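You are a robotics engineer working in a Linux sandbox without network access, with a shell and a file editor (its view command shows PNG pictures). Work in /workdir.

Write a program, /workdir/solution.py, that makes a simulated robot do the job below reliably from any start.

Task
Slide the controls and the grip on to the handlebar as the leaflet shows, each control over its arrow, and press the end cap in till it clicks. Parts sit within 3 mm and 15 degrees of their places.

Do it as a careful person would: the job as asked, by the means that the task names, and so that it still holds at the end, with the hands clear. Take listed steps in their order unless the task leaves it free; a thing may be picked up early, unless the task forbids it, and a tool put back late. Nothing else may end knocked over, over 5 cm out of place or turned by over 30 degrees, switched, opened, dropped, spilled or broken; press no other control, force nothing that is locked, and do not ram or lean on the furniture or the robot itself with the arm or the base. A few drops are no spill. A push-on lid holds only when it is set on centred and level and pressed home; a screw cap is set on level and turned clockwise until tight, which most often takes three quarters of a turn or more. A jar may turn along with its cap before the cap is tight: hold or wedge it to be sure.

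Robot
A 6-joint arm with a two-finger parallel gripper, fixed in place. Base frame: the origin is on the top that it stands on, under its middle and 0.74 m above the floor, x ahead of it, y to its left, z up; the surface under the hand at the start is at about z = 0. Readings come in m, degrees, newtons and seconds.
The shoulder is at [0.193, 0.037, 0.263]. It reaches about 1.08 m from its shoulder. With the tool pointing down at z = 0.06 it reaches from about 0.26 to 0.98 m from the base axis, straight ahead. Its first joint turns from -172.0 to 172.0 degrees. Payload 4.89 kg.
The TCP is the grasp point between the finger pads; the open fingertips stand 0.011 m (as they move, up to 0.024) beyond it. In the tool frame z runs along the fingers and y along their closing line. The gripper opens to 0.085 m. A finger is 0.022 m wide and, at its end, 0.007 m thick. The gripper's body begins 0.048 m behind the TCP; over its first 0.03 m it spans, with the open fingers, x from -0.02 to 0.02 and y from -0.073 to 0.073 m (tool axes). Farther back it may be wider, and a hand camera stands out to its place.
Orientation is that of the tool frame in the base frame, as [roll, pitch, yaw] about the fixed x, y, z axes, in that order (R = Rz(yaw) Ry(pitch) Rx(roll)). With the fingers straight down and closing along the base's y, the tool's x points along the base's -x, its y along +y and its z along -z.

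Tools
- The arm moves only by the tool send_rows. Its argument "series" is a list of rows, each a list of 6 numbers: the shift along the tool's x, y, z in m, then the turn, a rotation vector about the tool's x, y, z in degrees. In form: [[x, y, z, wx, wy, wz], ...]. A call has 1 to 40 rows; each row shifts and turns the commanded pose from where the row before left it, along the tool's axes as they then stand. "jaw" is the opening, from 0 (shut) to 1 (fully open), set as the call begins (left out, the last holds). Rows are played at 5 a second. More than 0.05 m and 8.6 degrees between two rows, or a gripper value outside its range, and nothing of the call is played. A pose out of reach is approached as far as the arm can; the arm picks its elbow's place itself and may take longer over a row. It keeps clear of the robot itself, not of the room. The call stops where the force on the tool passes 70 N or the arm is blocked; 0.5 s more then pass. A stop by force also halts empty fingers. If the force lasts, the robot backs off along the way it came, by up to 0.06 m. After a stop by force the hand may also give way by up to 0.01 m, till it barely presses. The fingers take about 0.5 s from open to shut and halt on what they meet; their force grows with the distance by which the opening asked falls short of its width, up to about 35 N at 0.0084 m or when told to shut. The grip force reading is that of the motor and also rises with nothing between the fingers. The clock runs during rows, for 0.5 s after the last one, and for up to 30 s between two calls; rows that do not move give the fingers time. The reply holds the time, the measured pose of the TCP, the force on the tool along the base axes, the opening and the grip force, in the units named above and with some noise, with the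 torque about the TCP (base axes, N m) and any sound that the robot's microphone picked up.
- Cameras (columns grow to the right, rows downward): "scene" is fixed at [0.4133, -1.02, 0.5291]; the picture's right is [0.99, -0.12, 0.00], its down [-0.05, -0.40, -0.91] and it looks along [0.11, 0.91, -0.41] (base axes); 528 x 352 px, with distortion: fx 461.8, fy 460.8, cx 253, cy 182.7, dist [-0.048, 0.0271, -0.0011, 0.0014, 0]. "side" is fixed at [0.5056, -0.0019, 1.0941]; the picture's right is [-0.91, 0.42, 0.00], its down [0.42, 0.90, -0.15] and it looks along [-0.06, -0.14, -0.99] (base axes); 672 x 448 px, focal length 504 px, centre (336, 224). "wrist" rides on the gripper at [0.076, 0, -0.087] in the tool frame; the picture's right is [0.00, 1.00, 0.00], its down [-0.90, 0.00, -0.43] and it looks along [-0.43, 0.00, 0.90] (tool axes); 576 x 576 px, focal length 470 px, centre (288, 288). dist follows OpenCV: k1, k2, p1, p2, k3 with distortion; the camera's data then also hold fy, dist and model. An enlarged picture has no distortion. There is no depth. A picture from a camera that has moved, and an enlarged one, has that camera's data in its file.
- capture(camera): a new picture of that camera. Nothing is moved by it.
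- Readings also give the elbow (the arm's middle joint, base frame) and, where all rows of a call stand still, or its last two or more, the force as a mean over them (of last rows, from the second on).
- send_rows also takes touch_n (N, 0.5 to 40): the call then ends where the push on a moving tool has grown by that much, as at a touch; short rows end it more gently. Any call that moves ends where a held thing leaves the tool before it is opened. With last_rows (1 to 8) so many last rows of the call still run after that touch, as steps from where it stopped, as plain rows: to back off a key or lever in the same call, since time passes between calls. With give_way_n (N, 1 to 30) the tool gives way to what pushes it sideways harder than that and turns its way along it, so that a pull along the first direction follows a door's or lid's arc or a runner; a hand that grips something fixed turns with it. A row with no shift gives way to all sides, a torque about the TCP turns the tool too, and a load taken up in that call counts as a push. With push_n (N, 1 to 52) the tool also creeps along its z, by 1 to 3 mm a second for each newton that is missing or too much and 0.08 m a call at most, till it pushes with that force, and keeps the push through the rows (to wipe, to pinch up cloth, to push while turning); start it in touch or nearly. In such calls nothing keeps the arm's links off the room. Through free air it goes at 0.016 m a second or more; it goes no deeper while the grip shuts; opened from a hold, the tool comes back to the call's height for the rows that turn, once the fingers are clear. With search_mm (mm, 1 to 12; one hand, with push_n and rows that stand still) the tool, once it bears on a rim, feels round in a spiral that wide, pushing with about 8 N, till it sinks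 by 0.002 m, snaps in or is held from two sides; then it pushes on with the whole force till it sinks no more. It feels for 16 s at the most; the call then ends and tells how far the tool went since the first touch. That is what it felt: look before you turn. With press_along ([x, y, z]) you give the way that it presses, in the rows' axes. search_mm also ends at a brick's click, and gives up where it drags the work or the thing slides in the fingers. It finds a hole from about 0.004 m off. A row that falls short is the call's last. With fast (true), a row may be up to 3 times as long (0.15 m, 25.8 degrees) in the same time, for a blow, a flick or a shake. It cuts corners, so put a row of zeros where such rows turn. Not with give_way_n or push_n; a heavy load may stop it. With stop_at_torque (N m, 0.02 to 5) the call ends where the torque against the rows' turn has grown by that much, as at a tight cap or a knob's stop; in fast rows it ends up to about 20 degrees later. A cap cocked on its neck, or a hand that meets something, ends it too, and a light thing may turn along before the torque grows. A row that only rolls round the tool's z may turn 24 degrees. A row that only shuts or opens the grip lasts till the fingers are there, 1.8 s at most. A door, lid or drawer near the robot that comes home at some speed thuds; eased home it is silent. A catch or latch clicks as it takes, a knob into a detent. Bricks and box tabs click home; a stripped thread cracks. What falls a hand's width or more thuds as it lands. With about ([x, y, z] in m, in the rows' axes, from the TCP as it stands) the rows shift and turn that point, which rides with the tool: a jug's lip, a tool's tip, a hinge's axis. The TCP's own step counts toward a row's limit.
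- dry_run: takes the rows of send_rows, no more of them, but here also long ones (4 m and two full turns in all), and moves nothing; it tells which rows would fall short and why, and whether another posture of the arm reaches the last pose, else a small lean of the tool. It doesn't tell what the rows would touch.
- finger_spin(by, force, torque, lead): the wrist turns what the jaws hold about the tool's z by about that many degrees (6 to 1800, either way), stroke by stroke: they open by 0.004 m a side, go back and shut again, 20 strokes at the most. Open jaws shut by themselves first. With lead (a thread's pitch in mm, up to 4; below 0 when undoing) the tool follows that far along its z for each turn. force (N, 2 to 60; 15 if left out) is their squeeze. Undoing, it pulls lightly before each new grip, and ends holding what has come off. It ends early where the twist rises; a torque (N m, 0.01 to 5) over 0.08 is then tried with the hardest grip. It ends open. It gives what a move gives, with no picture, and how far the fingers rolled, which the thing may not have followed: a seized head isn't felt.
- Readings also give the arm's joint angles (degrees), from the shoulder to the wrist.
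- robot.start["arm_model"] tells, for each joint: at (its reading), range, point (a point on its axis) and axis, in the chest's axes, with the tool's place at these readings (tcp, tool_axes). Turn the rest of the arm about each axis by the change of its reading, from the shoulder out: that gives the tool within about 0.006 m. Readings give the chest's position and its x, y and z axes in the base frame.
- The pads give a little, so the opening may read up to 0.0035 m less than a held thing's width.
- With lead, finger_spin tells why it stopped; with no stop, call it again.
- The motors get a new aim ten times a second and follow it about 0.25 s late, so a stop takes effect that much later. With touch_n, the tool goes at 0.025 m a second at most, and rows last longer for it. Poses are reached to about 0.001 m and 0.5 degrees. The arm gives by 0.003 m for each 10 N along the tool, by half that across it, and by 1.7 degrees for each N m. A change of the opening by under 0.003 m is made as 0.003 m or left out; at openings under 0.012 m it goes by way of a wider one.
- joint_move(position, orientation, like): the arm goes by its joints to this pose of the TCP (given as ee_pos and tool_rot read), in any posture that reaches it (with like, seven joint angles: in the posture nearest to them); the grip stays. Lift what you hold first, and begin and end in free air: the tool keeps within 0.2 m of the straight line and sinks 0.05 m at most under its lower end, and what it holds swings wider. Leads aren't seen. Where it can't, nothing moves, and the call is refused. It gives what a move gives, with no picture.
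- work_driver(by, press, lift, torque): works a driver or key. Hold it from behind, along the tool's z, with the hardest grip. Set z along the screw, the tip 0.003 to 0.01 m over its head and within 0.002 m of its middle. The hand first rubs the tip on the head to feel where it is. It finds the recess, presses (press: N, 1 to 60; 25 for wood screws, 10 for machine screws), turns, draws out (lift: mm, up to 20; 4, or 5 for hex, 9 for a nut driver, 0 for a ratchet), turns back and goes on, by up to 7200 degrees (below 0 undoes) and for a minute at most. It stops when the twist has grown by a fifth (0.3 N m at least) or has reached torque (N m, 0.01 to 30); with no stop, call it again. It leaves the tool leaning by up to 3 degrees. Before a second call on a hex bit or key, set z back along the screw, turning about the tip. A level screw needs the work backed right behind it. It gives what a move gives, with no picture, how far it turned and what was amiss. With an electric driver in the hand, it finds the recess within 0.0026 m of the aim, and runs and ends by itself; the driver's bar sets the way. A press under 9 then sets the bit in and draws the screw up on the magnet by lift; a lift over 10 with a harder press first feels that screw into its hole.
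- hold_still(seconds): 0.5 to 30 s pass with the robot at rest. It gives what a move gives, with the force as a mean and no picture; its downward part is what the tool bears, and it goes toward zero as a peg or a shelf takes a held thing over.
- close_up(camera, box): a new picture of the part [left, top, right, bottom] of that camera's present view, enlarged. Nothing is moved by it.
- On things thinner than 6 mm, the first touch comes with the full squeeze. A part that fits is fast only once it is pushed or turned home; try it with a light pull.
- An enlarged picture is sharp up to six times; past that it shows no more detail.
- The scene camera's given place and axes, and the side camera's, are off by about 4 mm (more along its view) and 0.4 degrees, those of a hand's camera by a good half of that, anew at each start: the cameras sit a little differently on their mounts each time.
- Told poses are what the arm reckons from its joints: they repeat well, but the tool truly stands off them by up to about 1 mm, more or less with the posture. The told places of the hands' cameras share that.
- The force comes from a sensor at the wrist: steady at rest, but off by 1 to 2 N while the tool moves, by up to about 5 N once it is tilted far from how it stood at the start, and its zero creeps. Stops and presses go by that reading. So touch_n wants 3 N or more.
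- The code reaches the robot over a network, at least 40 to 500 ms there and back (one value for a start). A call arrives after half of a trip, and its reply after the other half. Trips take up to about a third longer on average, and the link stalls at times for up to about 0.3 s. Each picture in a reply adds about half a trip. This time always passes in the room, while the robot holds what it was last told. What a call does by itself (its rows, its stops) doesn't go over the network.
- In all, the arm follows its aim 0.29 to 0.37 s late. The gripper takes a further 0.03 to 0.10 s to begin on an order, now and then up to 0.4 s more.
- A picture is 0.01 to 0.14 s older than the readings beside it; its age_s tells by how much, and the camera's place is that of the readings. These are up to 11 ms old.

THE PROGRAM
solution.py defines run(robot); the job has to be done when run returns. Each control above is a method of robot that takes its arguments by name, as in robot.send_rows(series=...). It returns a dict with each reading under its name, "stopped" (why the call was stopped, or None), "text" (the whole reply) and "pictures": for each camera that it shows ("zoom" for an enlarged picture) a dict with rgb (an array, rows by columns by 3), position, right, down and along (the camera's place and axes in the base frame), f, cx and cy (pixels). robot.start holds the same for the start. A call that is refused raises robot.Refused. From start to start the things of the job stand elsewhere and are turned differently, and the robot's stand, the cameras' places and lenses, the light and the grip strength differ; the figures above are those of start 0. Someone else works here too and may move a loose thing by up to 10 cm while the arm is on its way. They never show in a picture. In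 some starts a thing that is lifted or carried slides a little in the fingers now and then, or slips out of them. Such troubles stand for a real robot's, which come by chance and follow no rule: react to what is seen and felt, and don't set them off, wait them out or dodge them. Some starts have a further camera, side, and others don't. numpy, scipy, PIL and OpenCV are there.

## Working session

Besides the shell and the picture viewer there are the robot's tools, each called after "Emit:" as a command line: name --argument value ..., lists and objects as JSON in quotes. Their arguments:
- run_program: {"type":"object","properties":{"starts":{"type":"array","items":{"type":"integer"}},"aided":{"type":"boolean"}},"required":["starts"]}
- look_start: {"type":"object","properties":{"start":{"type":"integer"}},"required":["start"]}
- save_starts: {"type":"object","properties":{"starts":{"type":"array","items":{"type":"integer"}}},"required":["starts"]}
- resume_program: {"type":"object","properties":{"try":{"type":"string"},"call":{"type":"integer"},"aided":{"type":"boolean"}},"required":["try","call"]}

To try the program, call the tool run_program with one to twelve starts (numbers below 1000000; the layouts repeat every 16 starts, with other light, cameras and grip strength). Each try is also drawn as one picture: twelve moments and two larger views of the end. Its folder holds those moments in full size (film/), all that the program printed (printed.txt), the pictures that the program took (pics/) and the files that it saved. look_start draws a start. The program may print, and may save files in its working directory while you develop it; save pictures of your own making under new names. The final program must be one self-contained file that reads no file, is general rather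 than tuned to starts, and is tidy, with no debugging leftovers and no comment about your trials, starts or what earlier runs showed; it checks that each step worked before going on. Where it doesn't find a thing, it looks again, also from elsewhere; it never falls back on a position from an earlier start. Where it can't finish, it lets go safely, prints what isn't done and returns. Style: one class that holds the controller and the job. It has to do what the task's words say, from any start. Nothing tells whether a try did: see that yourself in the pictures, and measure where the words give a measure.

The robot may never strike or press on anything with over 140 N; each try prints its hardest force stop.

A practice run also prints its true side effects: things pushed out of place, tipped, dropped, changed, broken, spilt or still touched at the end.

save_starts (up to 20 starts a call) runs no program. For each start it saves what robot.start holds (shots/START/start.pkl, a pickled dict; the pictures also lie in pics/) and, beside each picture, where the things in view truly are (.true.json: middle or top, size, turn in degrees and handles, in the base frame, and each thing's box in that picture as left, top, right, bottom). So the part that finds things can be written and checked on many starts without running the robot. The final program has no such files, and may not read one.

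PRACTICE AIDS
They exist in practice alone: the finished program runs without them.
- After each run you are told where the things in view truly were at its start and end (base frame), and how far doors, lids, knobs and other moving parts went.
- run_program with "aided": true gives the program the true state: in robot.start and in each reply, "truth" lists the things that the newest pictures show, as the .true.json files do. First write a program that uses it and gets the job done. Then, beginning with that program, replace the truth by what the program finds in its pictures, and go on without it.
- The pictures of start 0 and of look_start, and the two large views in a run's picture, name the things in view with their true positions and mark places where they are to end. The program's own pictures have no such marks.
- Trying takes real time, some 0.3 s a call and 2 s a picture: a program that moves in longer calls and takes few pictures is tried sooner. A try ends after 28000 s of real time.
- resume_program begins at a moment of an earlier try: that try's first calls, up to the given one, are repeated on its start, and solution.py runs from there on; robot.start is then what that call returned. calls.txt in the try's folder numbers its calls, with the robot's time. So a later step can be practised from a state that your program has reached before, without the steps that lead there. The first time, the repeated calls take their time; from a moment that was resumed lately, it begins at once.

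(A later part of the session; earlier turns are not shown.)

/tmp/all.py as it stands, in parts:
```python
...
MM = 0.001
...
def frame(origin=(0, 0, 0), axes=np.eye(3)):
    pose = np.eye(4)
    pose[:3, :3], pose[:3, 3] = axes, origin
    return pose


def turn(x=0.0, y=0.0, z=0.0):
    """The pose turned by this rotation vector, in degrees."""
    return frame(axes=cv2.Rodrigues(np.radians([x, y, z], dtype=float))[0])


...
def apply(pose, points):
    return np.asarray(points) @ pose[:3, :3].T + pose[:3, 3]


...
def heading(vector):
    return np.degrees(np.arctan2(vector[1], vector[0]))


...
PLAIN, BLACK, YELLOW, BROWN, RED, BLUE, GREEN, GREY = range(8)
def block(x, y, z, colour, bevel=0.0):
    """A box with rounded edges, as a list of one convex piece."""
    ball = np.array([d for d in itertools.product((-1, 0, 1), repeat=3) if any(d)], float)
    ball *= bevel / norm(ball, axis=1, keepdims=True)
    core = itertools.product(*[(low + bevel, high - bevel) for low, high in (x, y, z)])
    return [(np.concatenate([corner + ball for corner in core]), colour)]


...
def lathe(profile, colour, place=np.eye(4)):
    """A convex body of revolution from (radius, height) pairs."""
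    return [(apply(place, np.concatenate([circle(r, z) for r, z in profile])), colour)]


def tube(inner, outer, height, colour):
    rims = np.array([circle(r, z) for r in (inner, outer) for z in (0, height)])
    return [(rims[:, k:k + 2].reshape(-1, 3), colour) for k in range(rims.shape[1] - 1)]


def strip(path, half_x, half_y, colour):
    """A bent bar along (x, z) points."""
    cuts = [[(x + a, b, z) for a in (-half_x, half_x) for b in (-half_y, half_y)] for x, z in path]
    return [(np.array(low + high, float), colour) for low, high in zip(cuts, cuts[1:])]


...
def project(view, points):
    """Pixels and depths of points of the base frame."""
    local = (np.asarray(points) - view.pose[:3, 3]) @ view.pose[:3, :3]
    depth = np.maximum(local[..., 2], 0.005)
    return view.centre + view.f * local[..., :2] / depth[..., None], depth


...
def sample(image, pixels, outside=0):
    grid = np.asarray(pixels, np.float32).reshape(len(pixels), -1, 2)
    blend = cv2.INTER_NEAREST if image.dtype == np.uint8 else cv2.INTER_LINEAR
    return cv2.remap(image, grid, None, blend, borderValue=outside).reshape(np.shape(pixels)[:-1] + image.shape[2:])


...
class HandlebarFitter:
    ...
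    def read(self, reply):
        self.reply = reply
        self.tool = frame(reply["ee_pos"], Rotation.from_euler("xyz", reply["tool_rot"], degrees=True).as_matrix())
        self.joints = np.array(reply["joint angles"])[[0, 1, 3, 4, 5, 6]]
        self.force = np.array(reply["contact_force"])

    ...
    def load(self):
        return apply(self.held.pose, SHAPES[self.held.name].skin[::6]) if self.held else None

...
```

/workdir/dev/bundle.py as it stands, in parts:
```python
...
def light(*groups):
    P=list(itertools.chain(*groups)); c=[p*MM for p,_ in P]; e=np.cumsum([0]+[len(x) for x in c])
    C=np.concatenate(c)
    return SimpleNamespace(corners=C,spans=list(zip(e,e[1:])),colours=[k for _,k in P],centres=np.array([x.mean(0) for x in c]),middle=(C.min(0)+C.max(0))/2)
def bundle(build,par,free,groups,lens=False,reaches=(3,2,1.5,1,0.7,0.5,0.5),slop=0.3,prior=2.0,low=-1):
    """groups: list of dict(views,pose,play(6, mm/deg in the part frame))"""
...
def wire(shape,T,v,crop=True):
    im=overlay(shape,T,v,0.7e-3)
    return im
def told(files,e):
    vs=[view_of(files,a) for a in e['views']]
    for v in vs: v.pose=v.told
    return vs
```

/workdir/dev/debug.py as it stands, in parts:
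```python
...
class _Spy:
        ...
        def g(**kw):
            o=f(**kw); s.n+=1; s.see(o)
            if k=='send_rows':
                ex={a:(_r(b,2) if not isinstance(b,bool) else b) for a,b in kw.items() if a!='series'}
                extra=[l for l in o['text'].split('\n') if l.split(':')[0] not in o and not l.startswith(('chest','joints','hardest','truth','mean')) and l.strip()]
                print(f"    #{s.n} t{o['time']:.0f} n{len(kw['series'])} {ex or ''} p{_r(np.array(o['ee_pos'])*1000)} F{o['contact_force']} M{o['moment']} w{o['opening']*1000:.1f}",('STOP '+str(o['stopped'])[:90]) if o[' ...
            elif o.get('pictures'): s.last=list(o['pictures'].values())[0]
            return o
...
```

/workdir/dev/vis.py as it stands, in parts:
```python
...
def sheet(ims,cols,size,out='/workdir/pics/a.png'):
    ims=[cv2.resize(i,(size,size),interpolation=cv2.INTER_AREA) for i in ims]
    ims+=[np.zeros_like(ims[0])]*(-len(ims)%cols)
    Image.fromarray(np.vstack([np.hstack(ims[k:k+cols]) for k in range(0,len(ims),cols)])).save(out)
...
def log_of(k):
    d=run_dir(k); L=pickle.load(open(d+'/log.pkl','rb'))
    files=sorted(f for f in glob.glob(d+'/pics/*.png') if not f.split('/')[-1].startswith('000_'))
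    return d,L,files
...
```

View /workdir/pics/a.png

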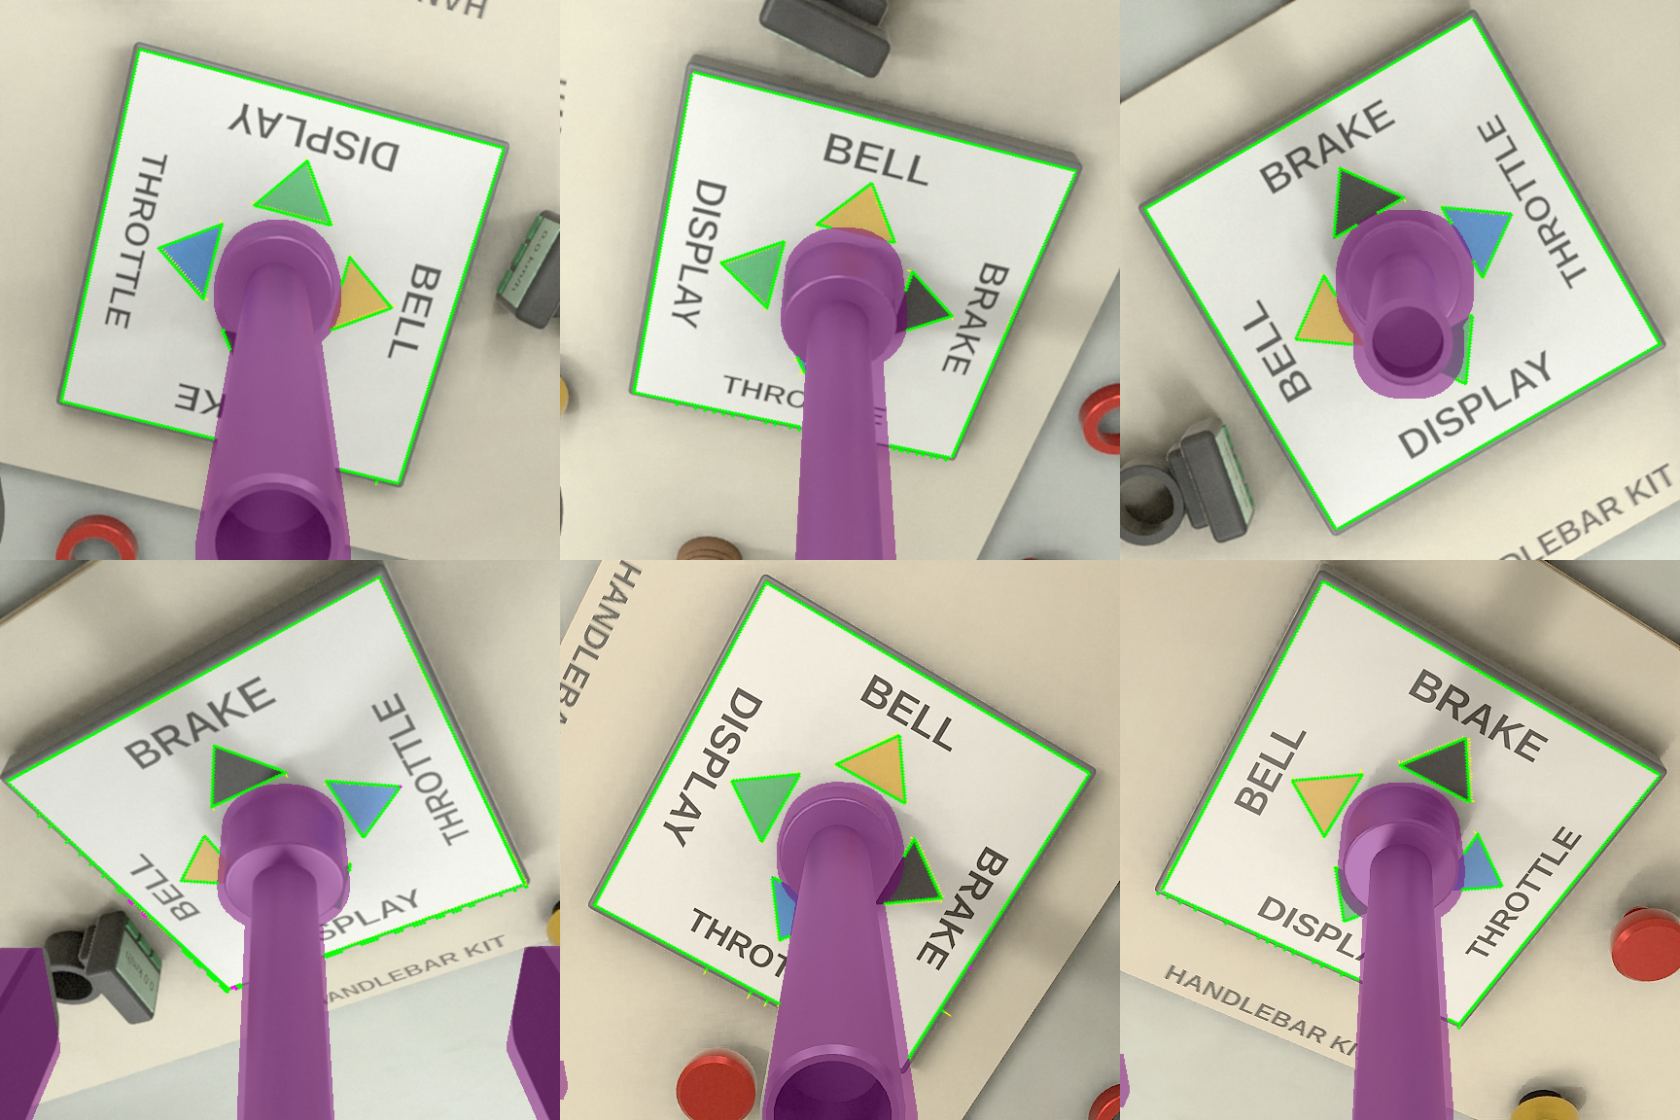

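```bash
cd /workdir; cat > dev/b2.py <<'E'
exec(open('/workdir/dev/bundle.py').read())
FIX=dict(zip((13,9),pickle.load(open('/tmp/fix.pkl','rb'))))
def grp(run,i,**k):
    d,L,files=log_of(run); vs=told(files,L[i])
    for v in vs: v.pose=v.pose@FIX[run]
    return dict(dict(views=vs,pose=L[i]['pose'],play=(4,4,1.5,.1,.1,3)),**k)
def plain(v): return (255*np.clip(v.raw/np.percentile(v.raw,97),0,1)**0.45).astype(np.uint8)
if __name__=='__main__':
    ims=[]
    for i in map(int,sys.argv[1:]): ims+=[plain(v) for v in grp(13,i)['views']]
    sheet(ims,5,380)
E
python3 dev/b2.py 3 4 5
```

```text
(no output)
```

View /workdir/pics/a.png

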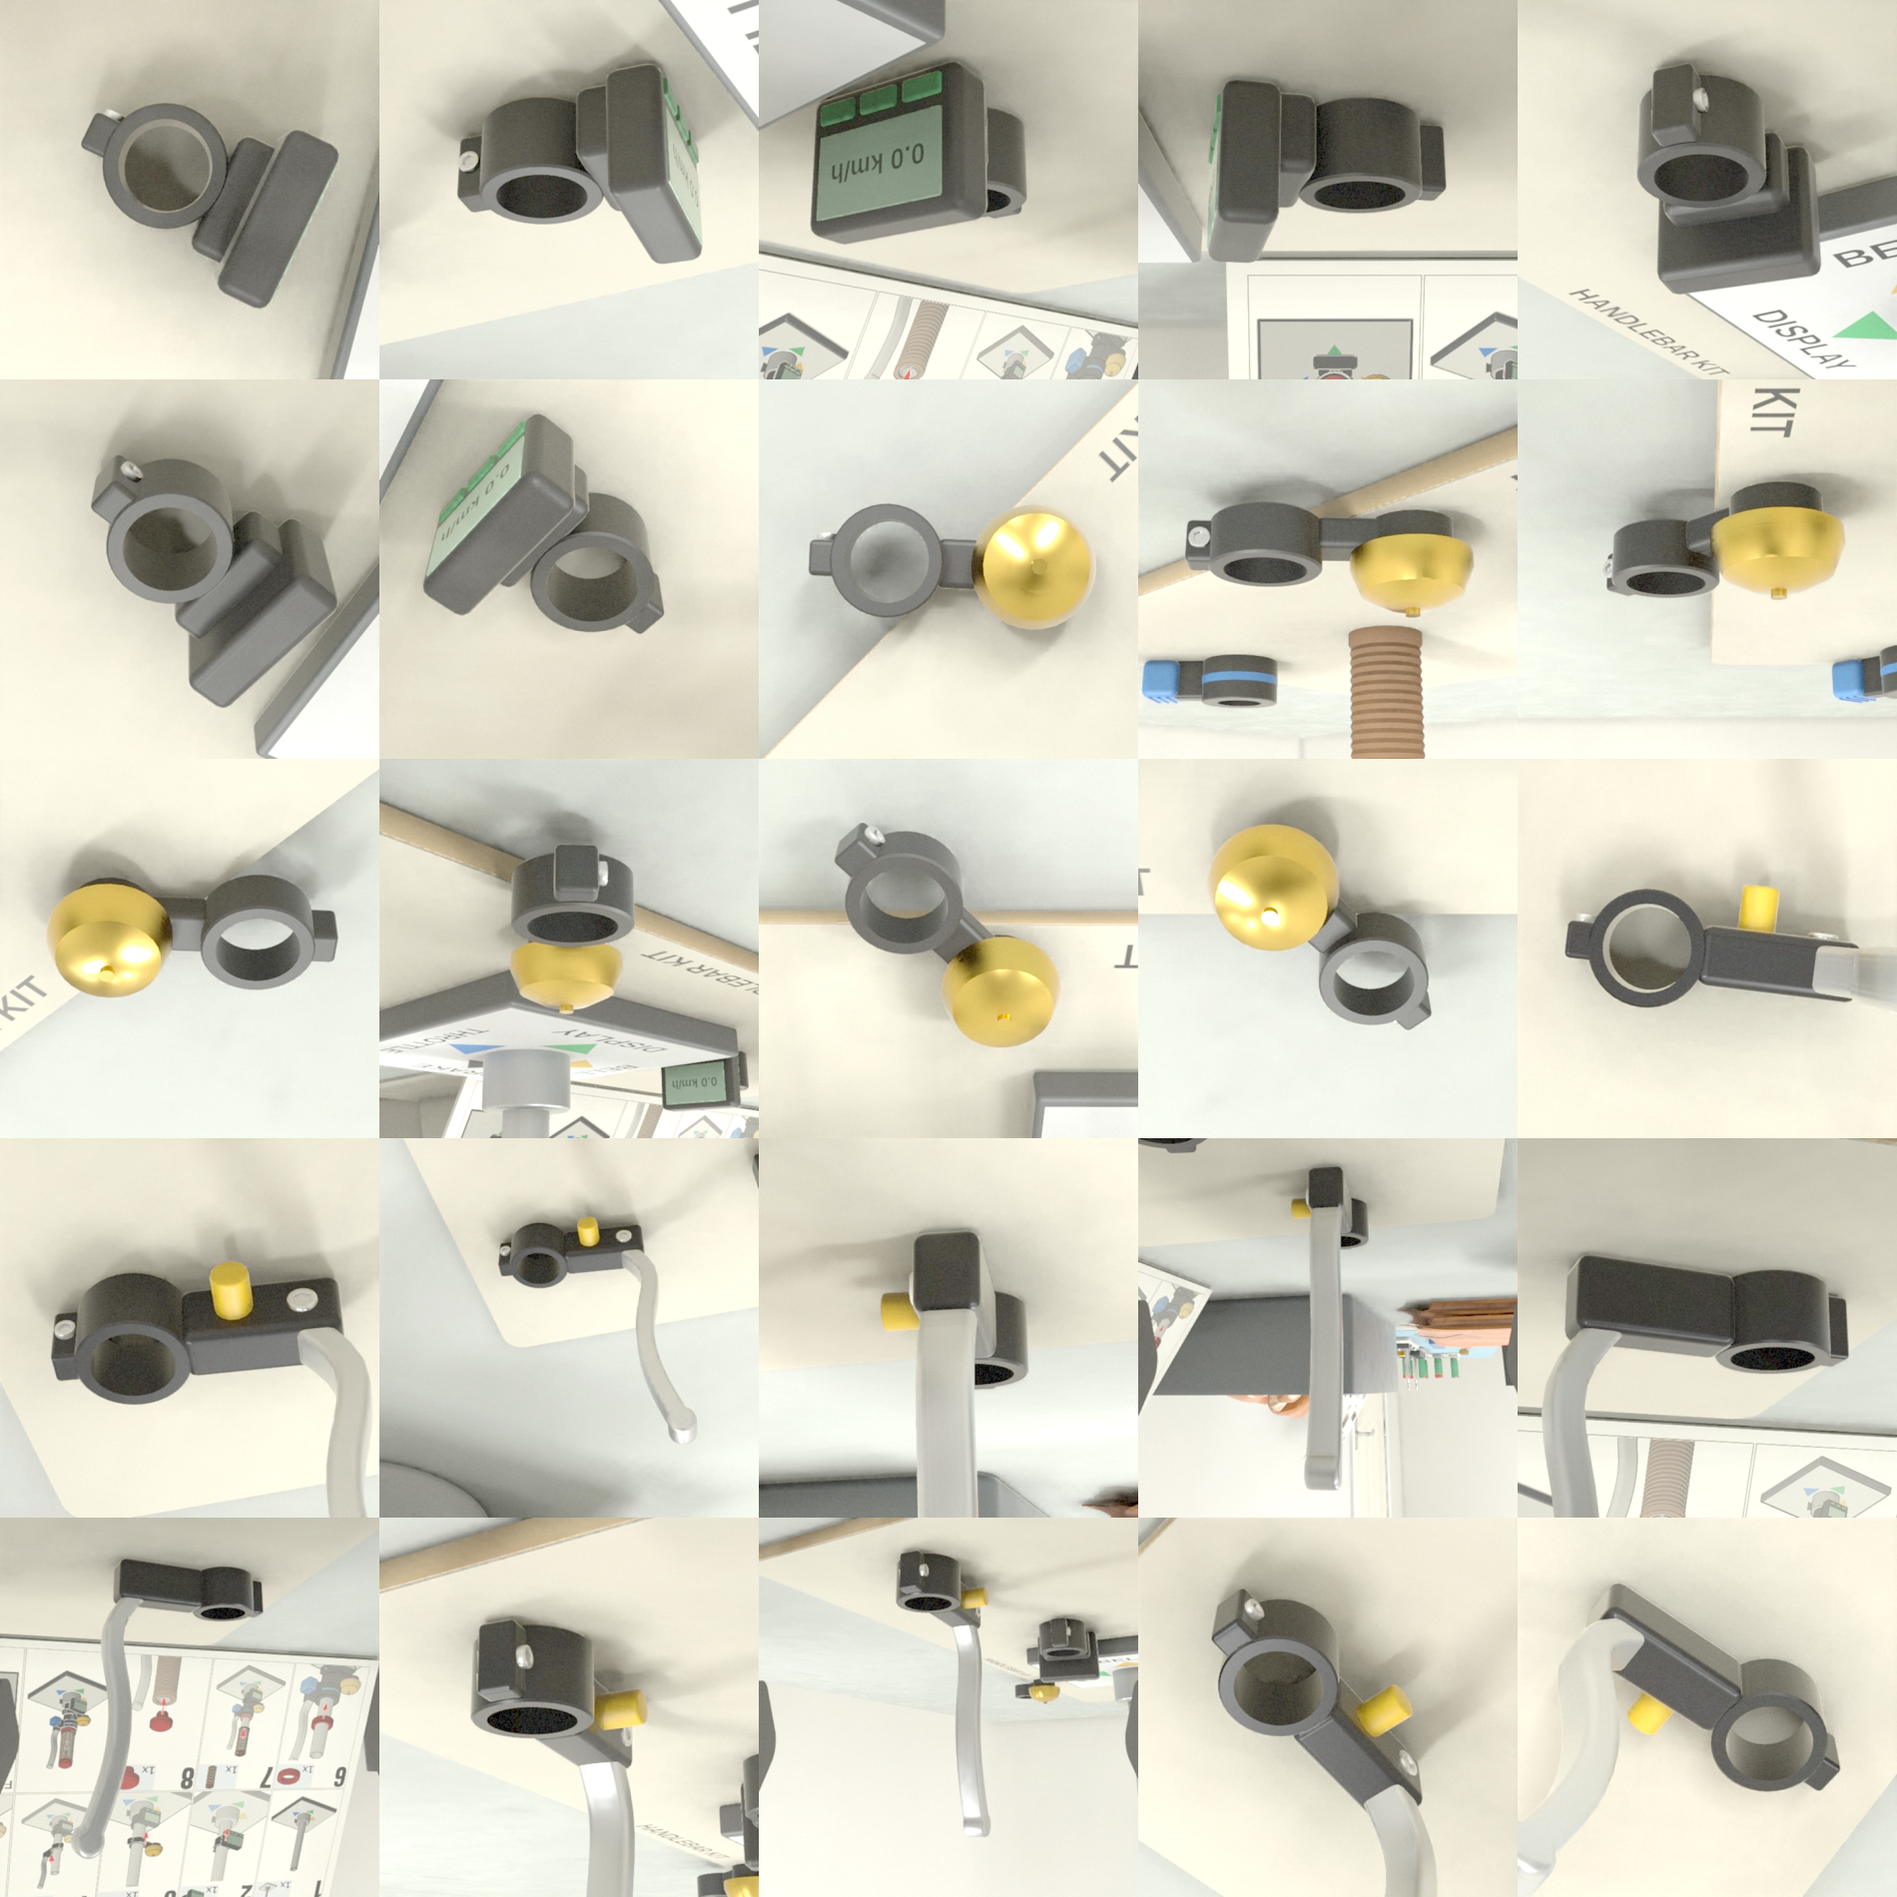

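```bash
cd /workdir; cat > dev/b3.py <<'E'
__name__='x'; exec(open('/workdir/dev/b2.py').read())
def cl(p): return tube(p.ri,p.ro,p.h,BLACK)+block((-p.lx,-14),(-p.ly,p.ly),(p.l0,p.h-p.l1),BLACK,1)
C=dict(ri=11.4,ro=15.3,lx=21,ly=4.8,l0=1,l1=1)
B={'display':(lambda p: light(cl(p),block((p.nx,25),(-p.ny,p.ny),(0,p.nz),BLACK,1.5),block((p.x0,p.x1),(-p.y,p.y),(0,p.z),BLACK,p.bv)),dict(C,h=18,nx=15,ny=15.5,nz=18,x0=23.5,x1=36,y=21,z=34,bv=3),3,[(9,i) for i in (6,15)],[(9,i) for i in (9,18)]),
 'bell':(lambda p: light(cl(p),block((15,32),(-p.ay,p.ay),(0,p.az),BLACK,1.5),lathe([(p.br,0),(p.br,9)],BLACK,frame((p.cx,0,0))),lathe([(p.r0,p.z0),(p.r0,p.z1),(p.r2,p.z2),(2,p.z3)],YELLOW,frame((p.cx,0,0)))),dict(C,h=14,ay=6.5,az=9,br=11,cx=40,r0=17,z0=9,z1=12.5,r2=14.3,z2=20,z3=24),4,[(9,59),(9,63)],[(9,64),(9,66)]),
 'lever':(lambda p: light(cl(p),block((p.x0,p.x1),(-p.y,p.y),(0,p.z),BLACK,1.5),lathe([(p.kr,7),(p.kr,p.ky)],YELLOW,frame((p.kx,0,p.kz))@turn(x=-90)),strip([(50, 20), (57.5, 40), (52.5, 85), (60, 110), (65, 129)], 5, 6, GREY)),dict(C,h=20,x0=15,x1=56,y=7.5,z=20,kr=5,ky=19.5,kx=28,kz=10),5,[(9,69),(9,74)],[(9,70),(9,75)]),
 'throttle':(lambda p: light(tube(p.ri,p.ro,p.h,BLACK),block((18,32),(-p.ay,p.ay),(0,p.az),BLACK,1.5),block((p.x0,p.x1),(-p.y,p.y),(0,p.z),BLUE,p.bv)),dict(ri=11.4,ro=19.3,h=22,ay=5.5,az=20,x0=31.5,x1=50.5,y=10.8,z=20,bv=3.5),6,[],[]),
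 'collar':(lambda p: light(tube(p.ri,p.ro,p.h,RED)),dict(ri=11.4,ro=17.3,h=10),7,[],[]),
 'grip':(lambda p: light(lathe([(p.r0,0),(p.r0,6)],BROWN),lathe([(p.r,6),(p.r,84)],BROWN),lathe([(p.r1,84),(p.r1,p.h)],BROWN)),dict(r0=16,r=15.5,r1=16,h=90),8,[],[]),
 'cap':(lambda p: light(lathe([(p.s0,0),(p.s1,17)],RED),lathe([(p.r,p.z0),(p.r,p.z1),(p.r2,p.h)],RED)),dict(s0=7.5,s1=8,r=16,z0=17,z1=22.5,r2=14.5,h=24),9,[],[])}
ims=[]
for n in sys.argv[1:]:
    b,par,i,more,air=B[n]; print(n)
    G=[grp(13,i,play=(4,4,.5,.1,.1,3))]+[grp(*k,play=(4,4,1,1,1,3)) for k in more]+[grp(*k,play=(3,3,3,3,3,3),air=1,w=0.5) for k in air]
    s,P,par=bundle(b,par,par,G,low=2.5,reaches=(4,3,2,1.5,1,.7,.5,.4),prior=1.0)
    ims+=[wire(s,T,v) for v,T,_ in P[:7]+P[-1:] if 1][:8 if more else 4]
sheet(ims,4 if len(ims)<17 else 6,450 if len(ims)<17 else 320)
E
time python3 dev/b3.py display bell lever;  python3 dev/b3.py throttle collar grip cap
```

```text
display
ri=11.33±0.07 ro=15.41±0.03 lx=21.23±0.07 ly=4.84±0.06 l0=1.00±1.00 l1=0.70±0.11 h=18.96±0.27 nx=14.09±0.11 ny=15.53±0.08 nz=18.87±0.31 x0=22.62±0.09 x1=35.80±0.07 y=20.79±0.06 z=33.26±0.28 bv=2.72±0.16 | med 0.058
    [488.8 -51.    9.2] yaw -55.9 up [0. 0.] tilt 0.0  slop 0.18
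    [333.8 -16.3   8.6] yaw 0.9 up [0.1 0. ] tilt 0.1  slop 0.19
    [ 4.303e+02 -2.904e+02  2.000e-01] yaw -134.9 up [0.  0.1] tilt 0.1  slop 0.23
    [ 578.2 -196.1  244.8] yaw -135.0 up [-2.   0.9] tilt 2.2  slop 0.01
    [ 512.4 -144.3  244.6] yaw -134.7 up [-0.3  1.1] tilt 1.1  slop 0.0
bell
ri=11.39±0.05 ro=15.41±0.03 lx=21.29±0.07 ly=4.85±0.07 l0=0.88±0.91 l1=0.88±0.11 h=13.49±0.28 ay=6.83±0.10 az=8.79±0.32 br=11.35±0.51 cx=39.90±0.05 r0=16.73±0.05 z0=8.56±0.31 z1=10.47±0.44 r2=13.91±0.09 z2=19.98±0.31 z3=24.63±0.36 | med 0.076
    [ 574.1 -305.1    8.7] yaw 87.4 up [-0. -0.] tilt 0.0  slop 0.24
    [ 598.  -374.7    8.9] yaw 106.9 up [-0.5  0.9] tilt 1.0  slop 0.13
    [ 597.6 -376.     8.7] yaw 103.3 up [-0.5  0.7] tilt 0.8  slop 0.26
    [ 594.9 -374.8   58.7] yaw 104.0 up [0.9 0.3] tilt 0.9  slop 0.01
    [ 616.1 -139.9  246.9] yaw 135.1 up [ 0.5 -1.6] tilt 1.7  slop 0.01
lever
ri=11.44±0.07 ro=15.38±0.03 lx=21.28±0.06 ly=4.82±0.06 l0=1.00±1.00 l1=0.71±0.11 h=19.26±0.32 x0=14.43±0.22 x1=55.41±0.08 y=7.58±0.04 z=19.07±0.33 kr=4.70±0.03 ky=19.60±0.06 kx=27.89±0.06 kz=9.97±0.33 | med 0.067
    [375.7  31.1   8.9] yaw -52.2 up [-0. -0.] tilt 0.0  slop 0.21
    [391.9  51.7   8.3] yaw 12.6 up [ 0.1 -1.2] tilt 1.2  slop 0.13
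    [432.4  14.8   8.7] yaw 12.5 up [ 1.1 -3.8] tilt 3.9  slop 0.17
    [391.1  52.3  58.5] yaw 12.8 up [-0.1 -0.2] tilt 0.2  slop 0.0
    [433.3  16.2  57.7] yaw 13.1 up [ 1.7 -0.6] tilt 1.8  slop 0.0
throttle
ri=11.60±0.51 ro=19.33±0.03 h=21.65±0.28 ay=5.80±0.08 az=19.82±0.30 x0=31.16±0.23 x1=49.70±0.10 y=10.82±0.08 z=20.11±0.33 bv=3.63±0.22 | med 0.078
    [ 769.5 -333.3    8.8] yaw -85.5 up [-0.  0.] tilt 0.0  slop 0.23
collar
ri=11.06±0.10 ro=17.38±0.04 h=9.47±0.49 | med 0.051
    [ 7.29e+02 -5.23e+01 -1.00e-01] yaw -2.0 up [-0.  0.] tilt 0.0  slop 0.24
grip
r0=16.23±0.10 r=15.61±0.04 r1=16.36±0.04 h=89.40±0.37 | med 0.059
    [ 706.6 -261.8    9.2] yaw 77.0 up [-0.  0.] tilt 0.0  slop 0.25
cap
s0=8.01±0.49 s1=7.97±0.63 r=15.92±0.06 z0=17.42±0.86 z1=21.53±0.51 r2=14.13±0.38 h=23.93±0.47 | med 0.039
    [ 8.020e+02 -1.282e+02 -2.000e-01] yaw -150.1 up [-0.  0.] tilt 0.0  slop 0.24
real	0m7.770s
user	0m12.013s
sys	0m0.319s
```

View /workdir/pics/a.png

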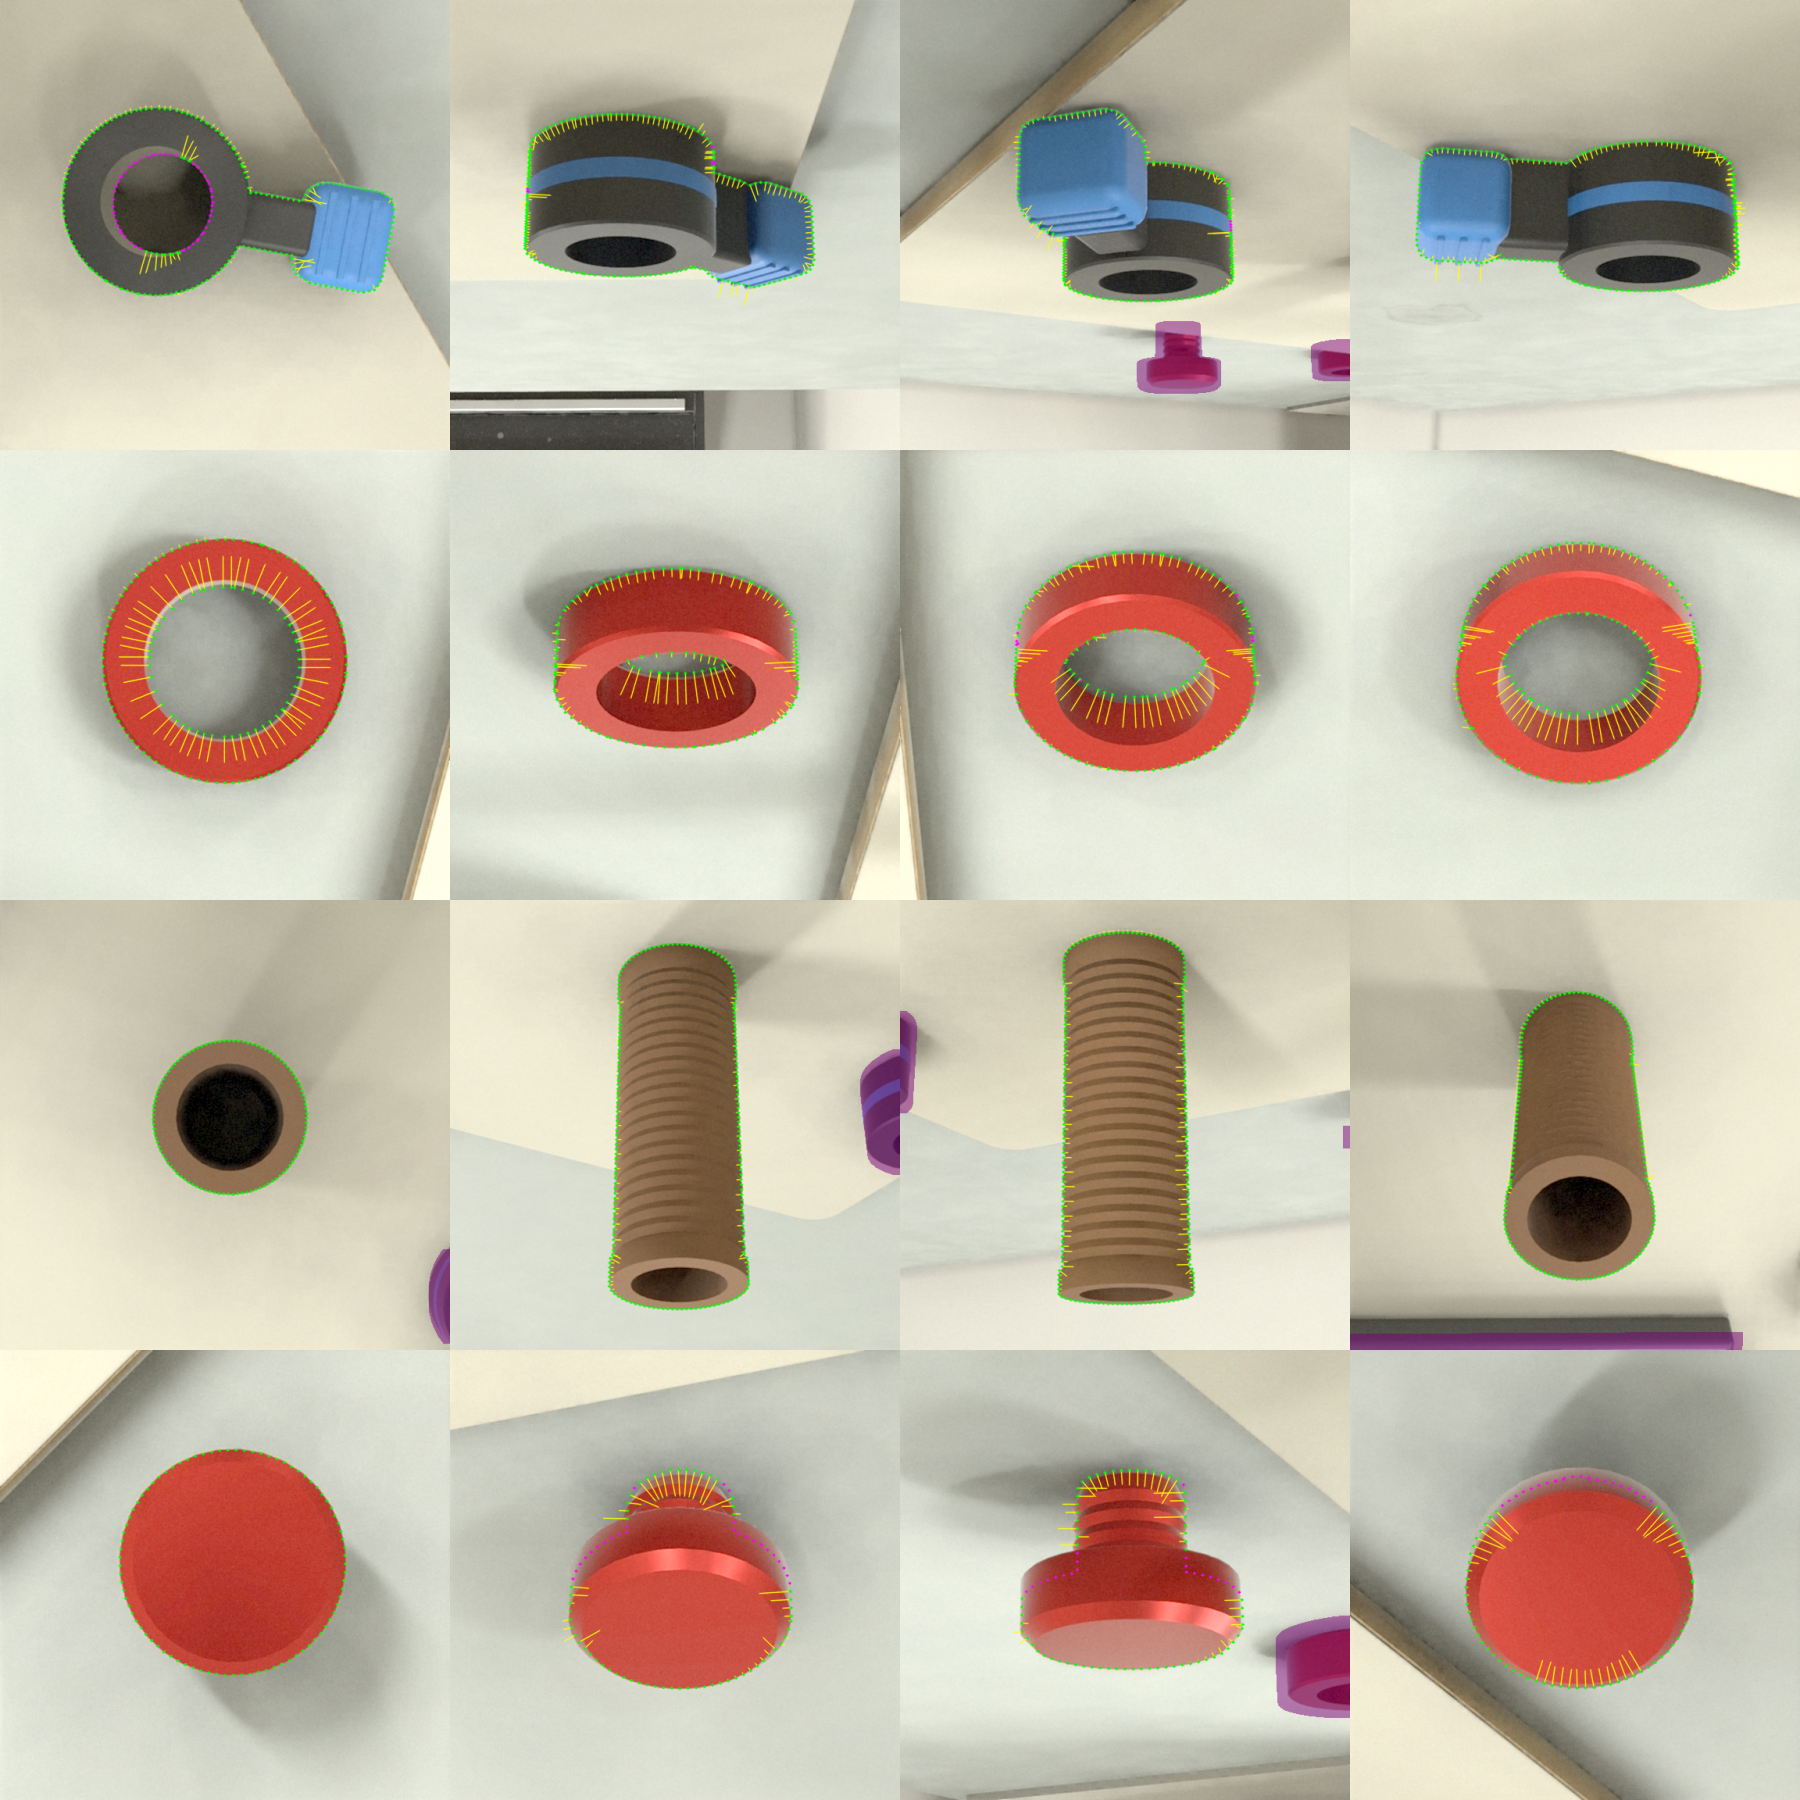

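```bash
cd /workdir; sed -i 's/z0=17,z1=22.5,r2=14.5,h=24/z0=13,z1=22,r2=14,h=24/; s/lathe(\[(p.s0,0),(p.s1,17)\],RED)/lathe([(p.s0,0),(p.s1,3),(p.s1,14)],RED)/; s/s0=7.5,s1=8/s0=6.5,s1=8.3/' dev/b3.py; python3 dev/b3.py cap
cat > dev/b4.py <<'E'
__name__='x'; exec(open('/workdir/dev/b2.py').read())
G=[grp(13,2,play=(3,3,3,.01,.01,.01))]
s,P,par=bundle(lambda p: light(lathe([(p.r,225.9),(p.r,226)],BLACK)),dict(r=9),['r'],G)
bar=G[0]['out']
def rectv(v,T,o,ex,ey,half,step=10):
    n=600; g=(np.arange(n)-n/2)*2*half/n
    P=apply(T,(np.array(o)+g[None,:,None]*np.array(ex)-g[:,None,None]*np.array(ey))*MM)
    im=sample(plain(v).astype(np.float32),project(v,P)[0]).astype(np.uint8).copy()
    ox,oy=np.dot(o,ex),np.dot(o,ey)
    for k in range(-300,300,step):
        c=int(round(n/2+(k-ox)*n/2/half)); r=int(round(n/2-(k-oy)*n/2/half))
        if 0<=c<n: im[::3,c]=(255,0,0); cv2.putText(im,str(k),(c,12),0,.4,(0,0,255))
        if 0<=r<n: im[r,::3]=(255,0,0); cv2.putText(im,str(k),(0,r),0,.4,(0,0,255))
    return im
def facing(v,c): return frame(c)@turn(z=heading(v.pose[:3,3]-c)+90)
ims=[]
lv=grp(13,5)['views']; T=frame([.3757,.0311,.0085])@turn(z=-52.2)
ims+=[rectv(lv[6],T,(45,-5.5,68),(1,0,0),(0,0,1),68),rectv(lv[2],T,(45,5.5,68),(1,0,0),(0,0,1),68)]
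v=grp(13,9)['views'][2]; ims+=[rectv(v,facing(v,np.array([.802,-.1282,-.0005])),(0,0,12),(1,0,0),(0,0,1),20,2)]
v=grp(13,2)['views'][2]; ims+=[rectv(v,facing(v,bar[:3,3]),(0,0,222),(1,0,0),(0,0,1),14,2)]
v=grp(13,4)['views'][4]; ims+=[rectv(v,facing(v,np.array([.5961,-.1233,-.0005])),(0,0,35),(1,0,0),(0,0,1),32,4)]
v=grp(13,8)['views'][2]; ims+=[rectv(v,facing(v,np.array([.7066,-.2618,.0086])),(0,0,45),(1,0,0),(0,0,1),50,5)]
sheet(ims,3,600)
E
python3 dev/b4.py
```

```text
cap
s0=6.55±0.98 s1=8.32±0.17 r=15.92±0.06 z0=14.28±0.38 z1=21.45±0.47 r2=13.84±0.32 h=23.87±0.40 | med 0.041
    [ 802.  -128.2   -0. ] yaw -150.2 up [-0. -0.] tilt 0.0  slop 0.26
r=8.89±0.05 | med 0.029
    [ 5.965e+02 -1.229e+02  1.000e-01] yaw -45.1 up [-0.  0.] tilt 0.0  slop 0.11
```

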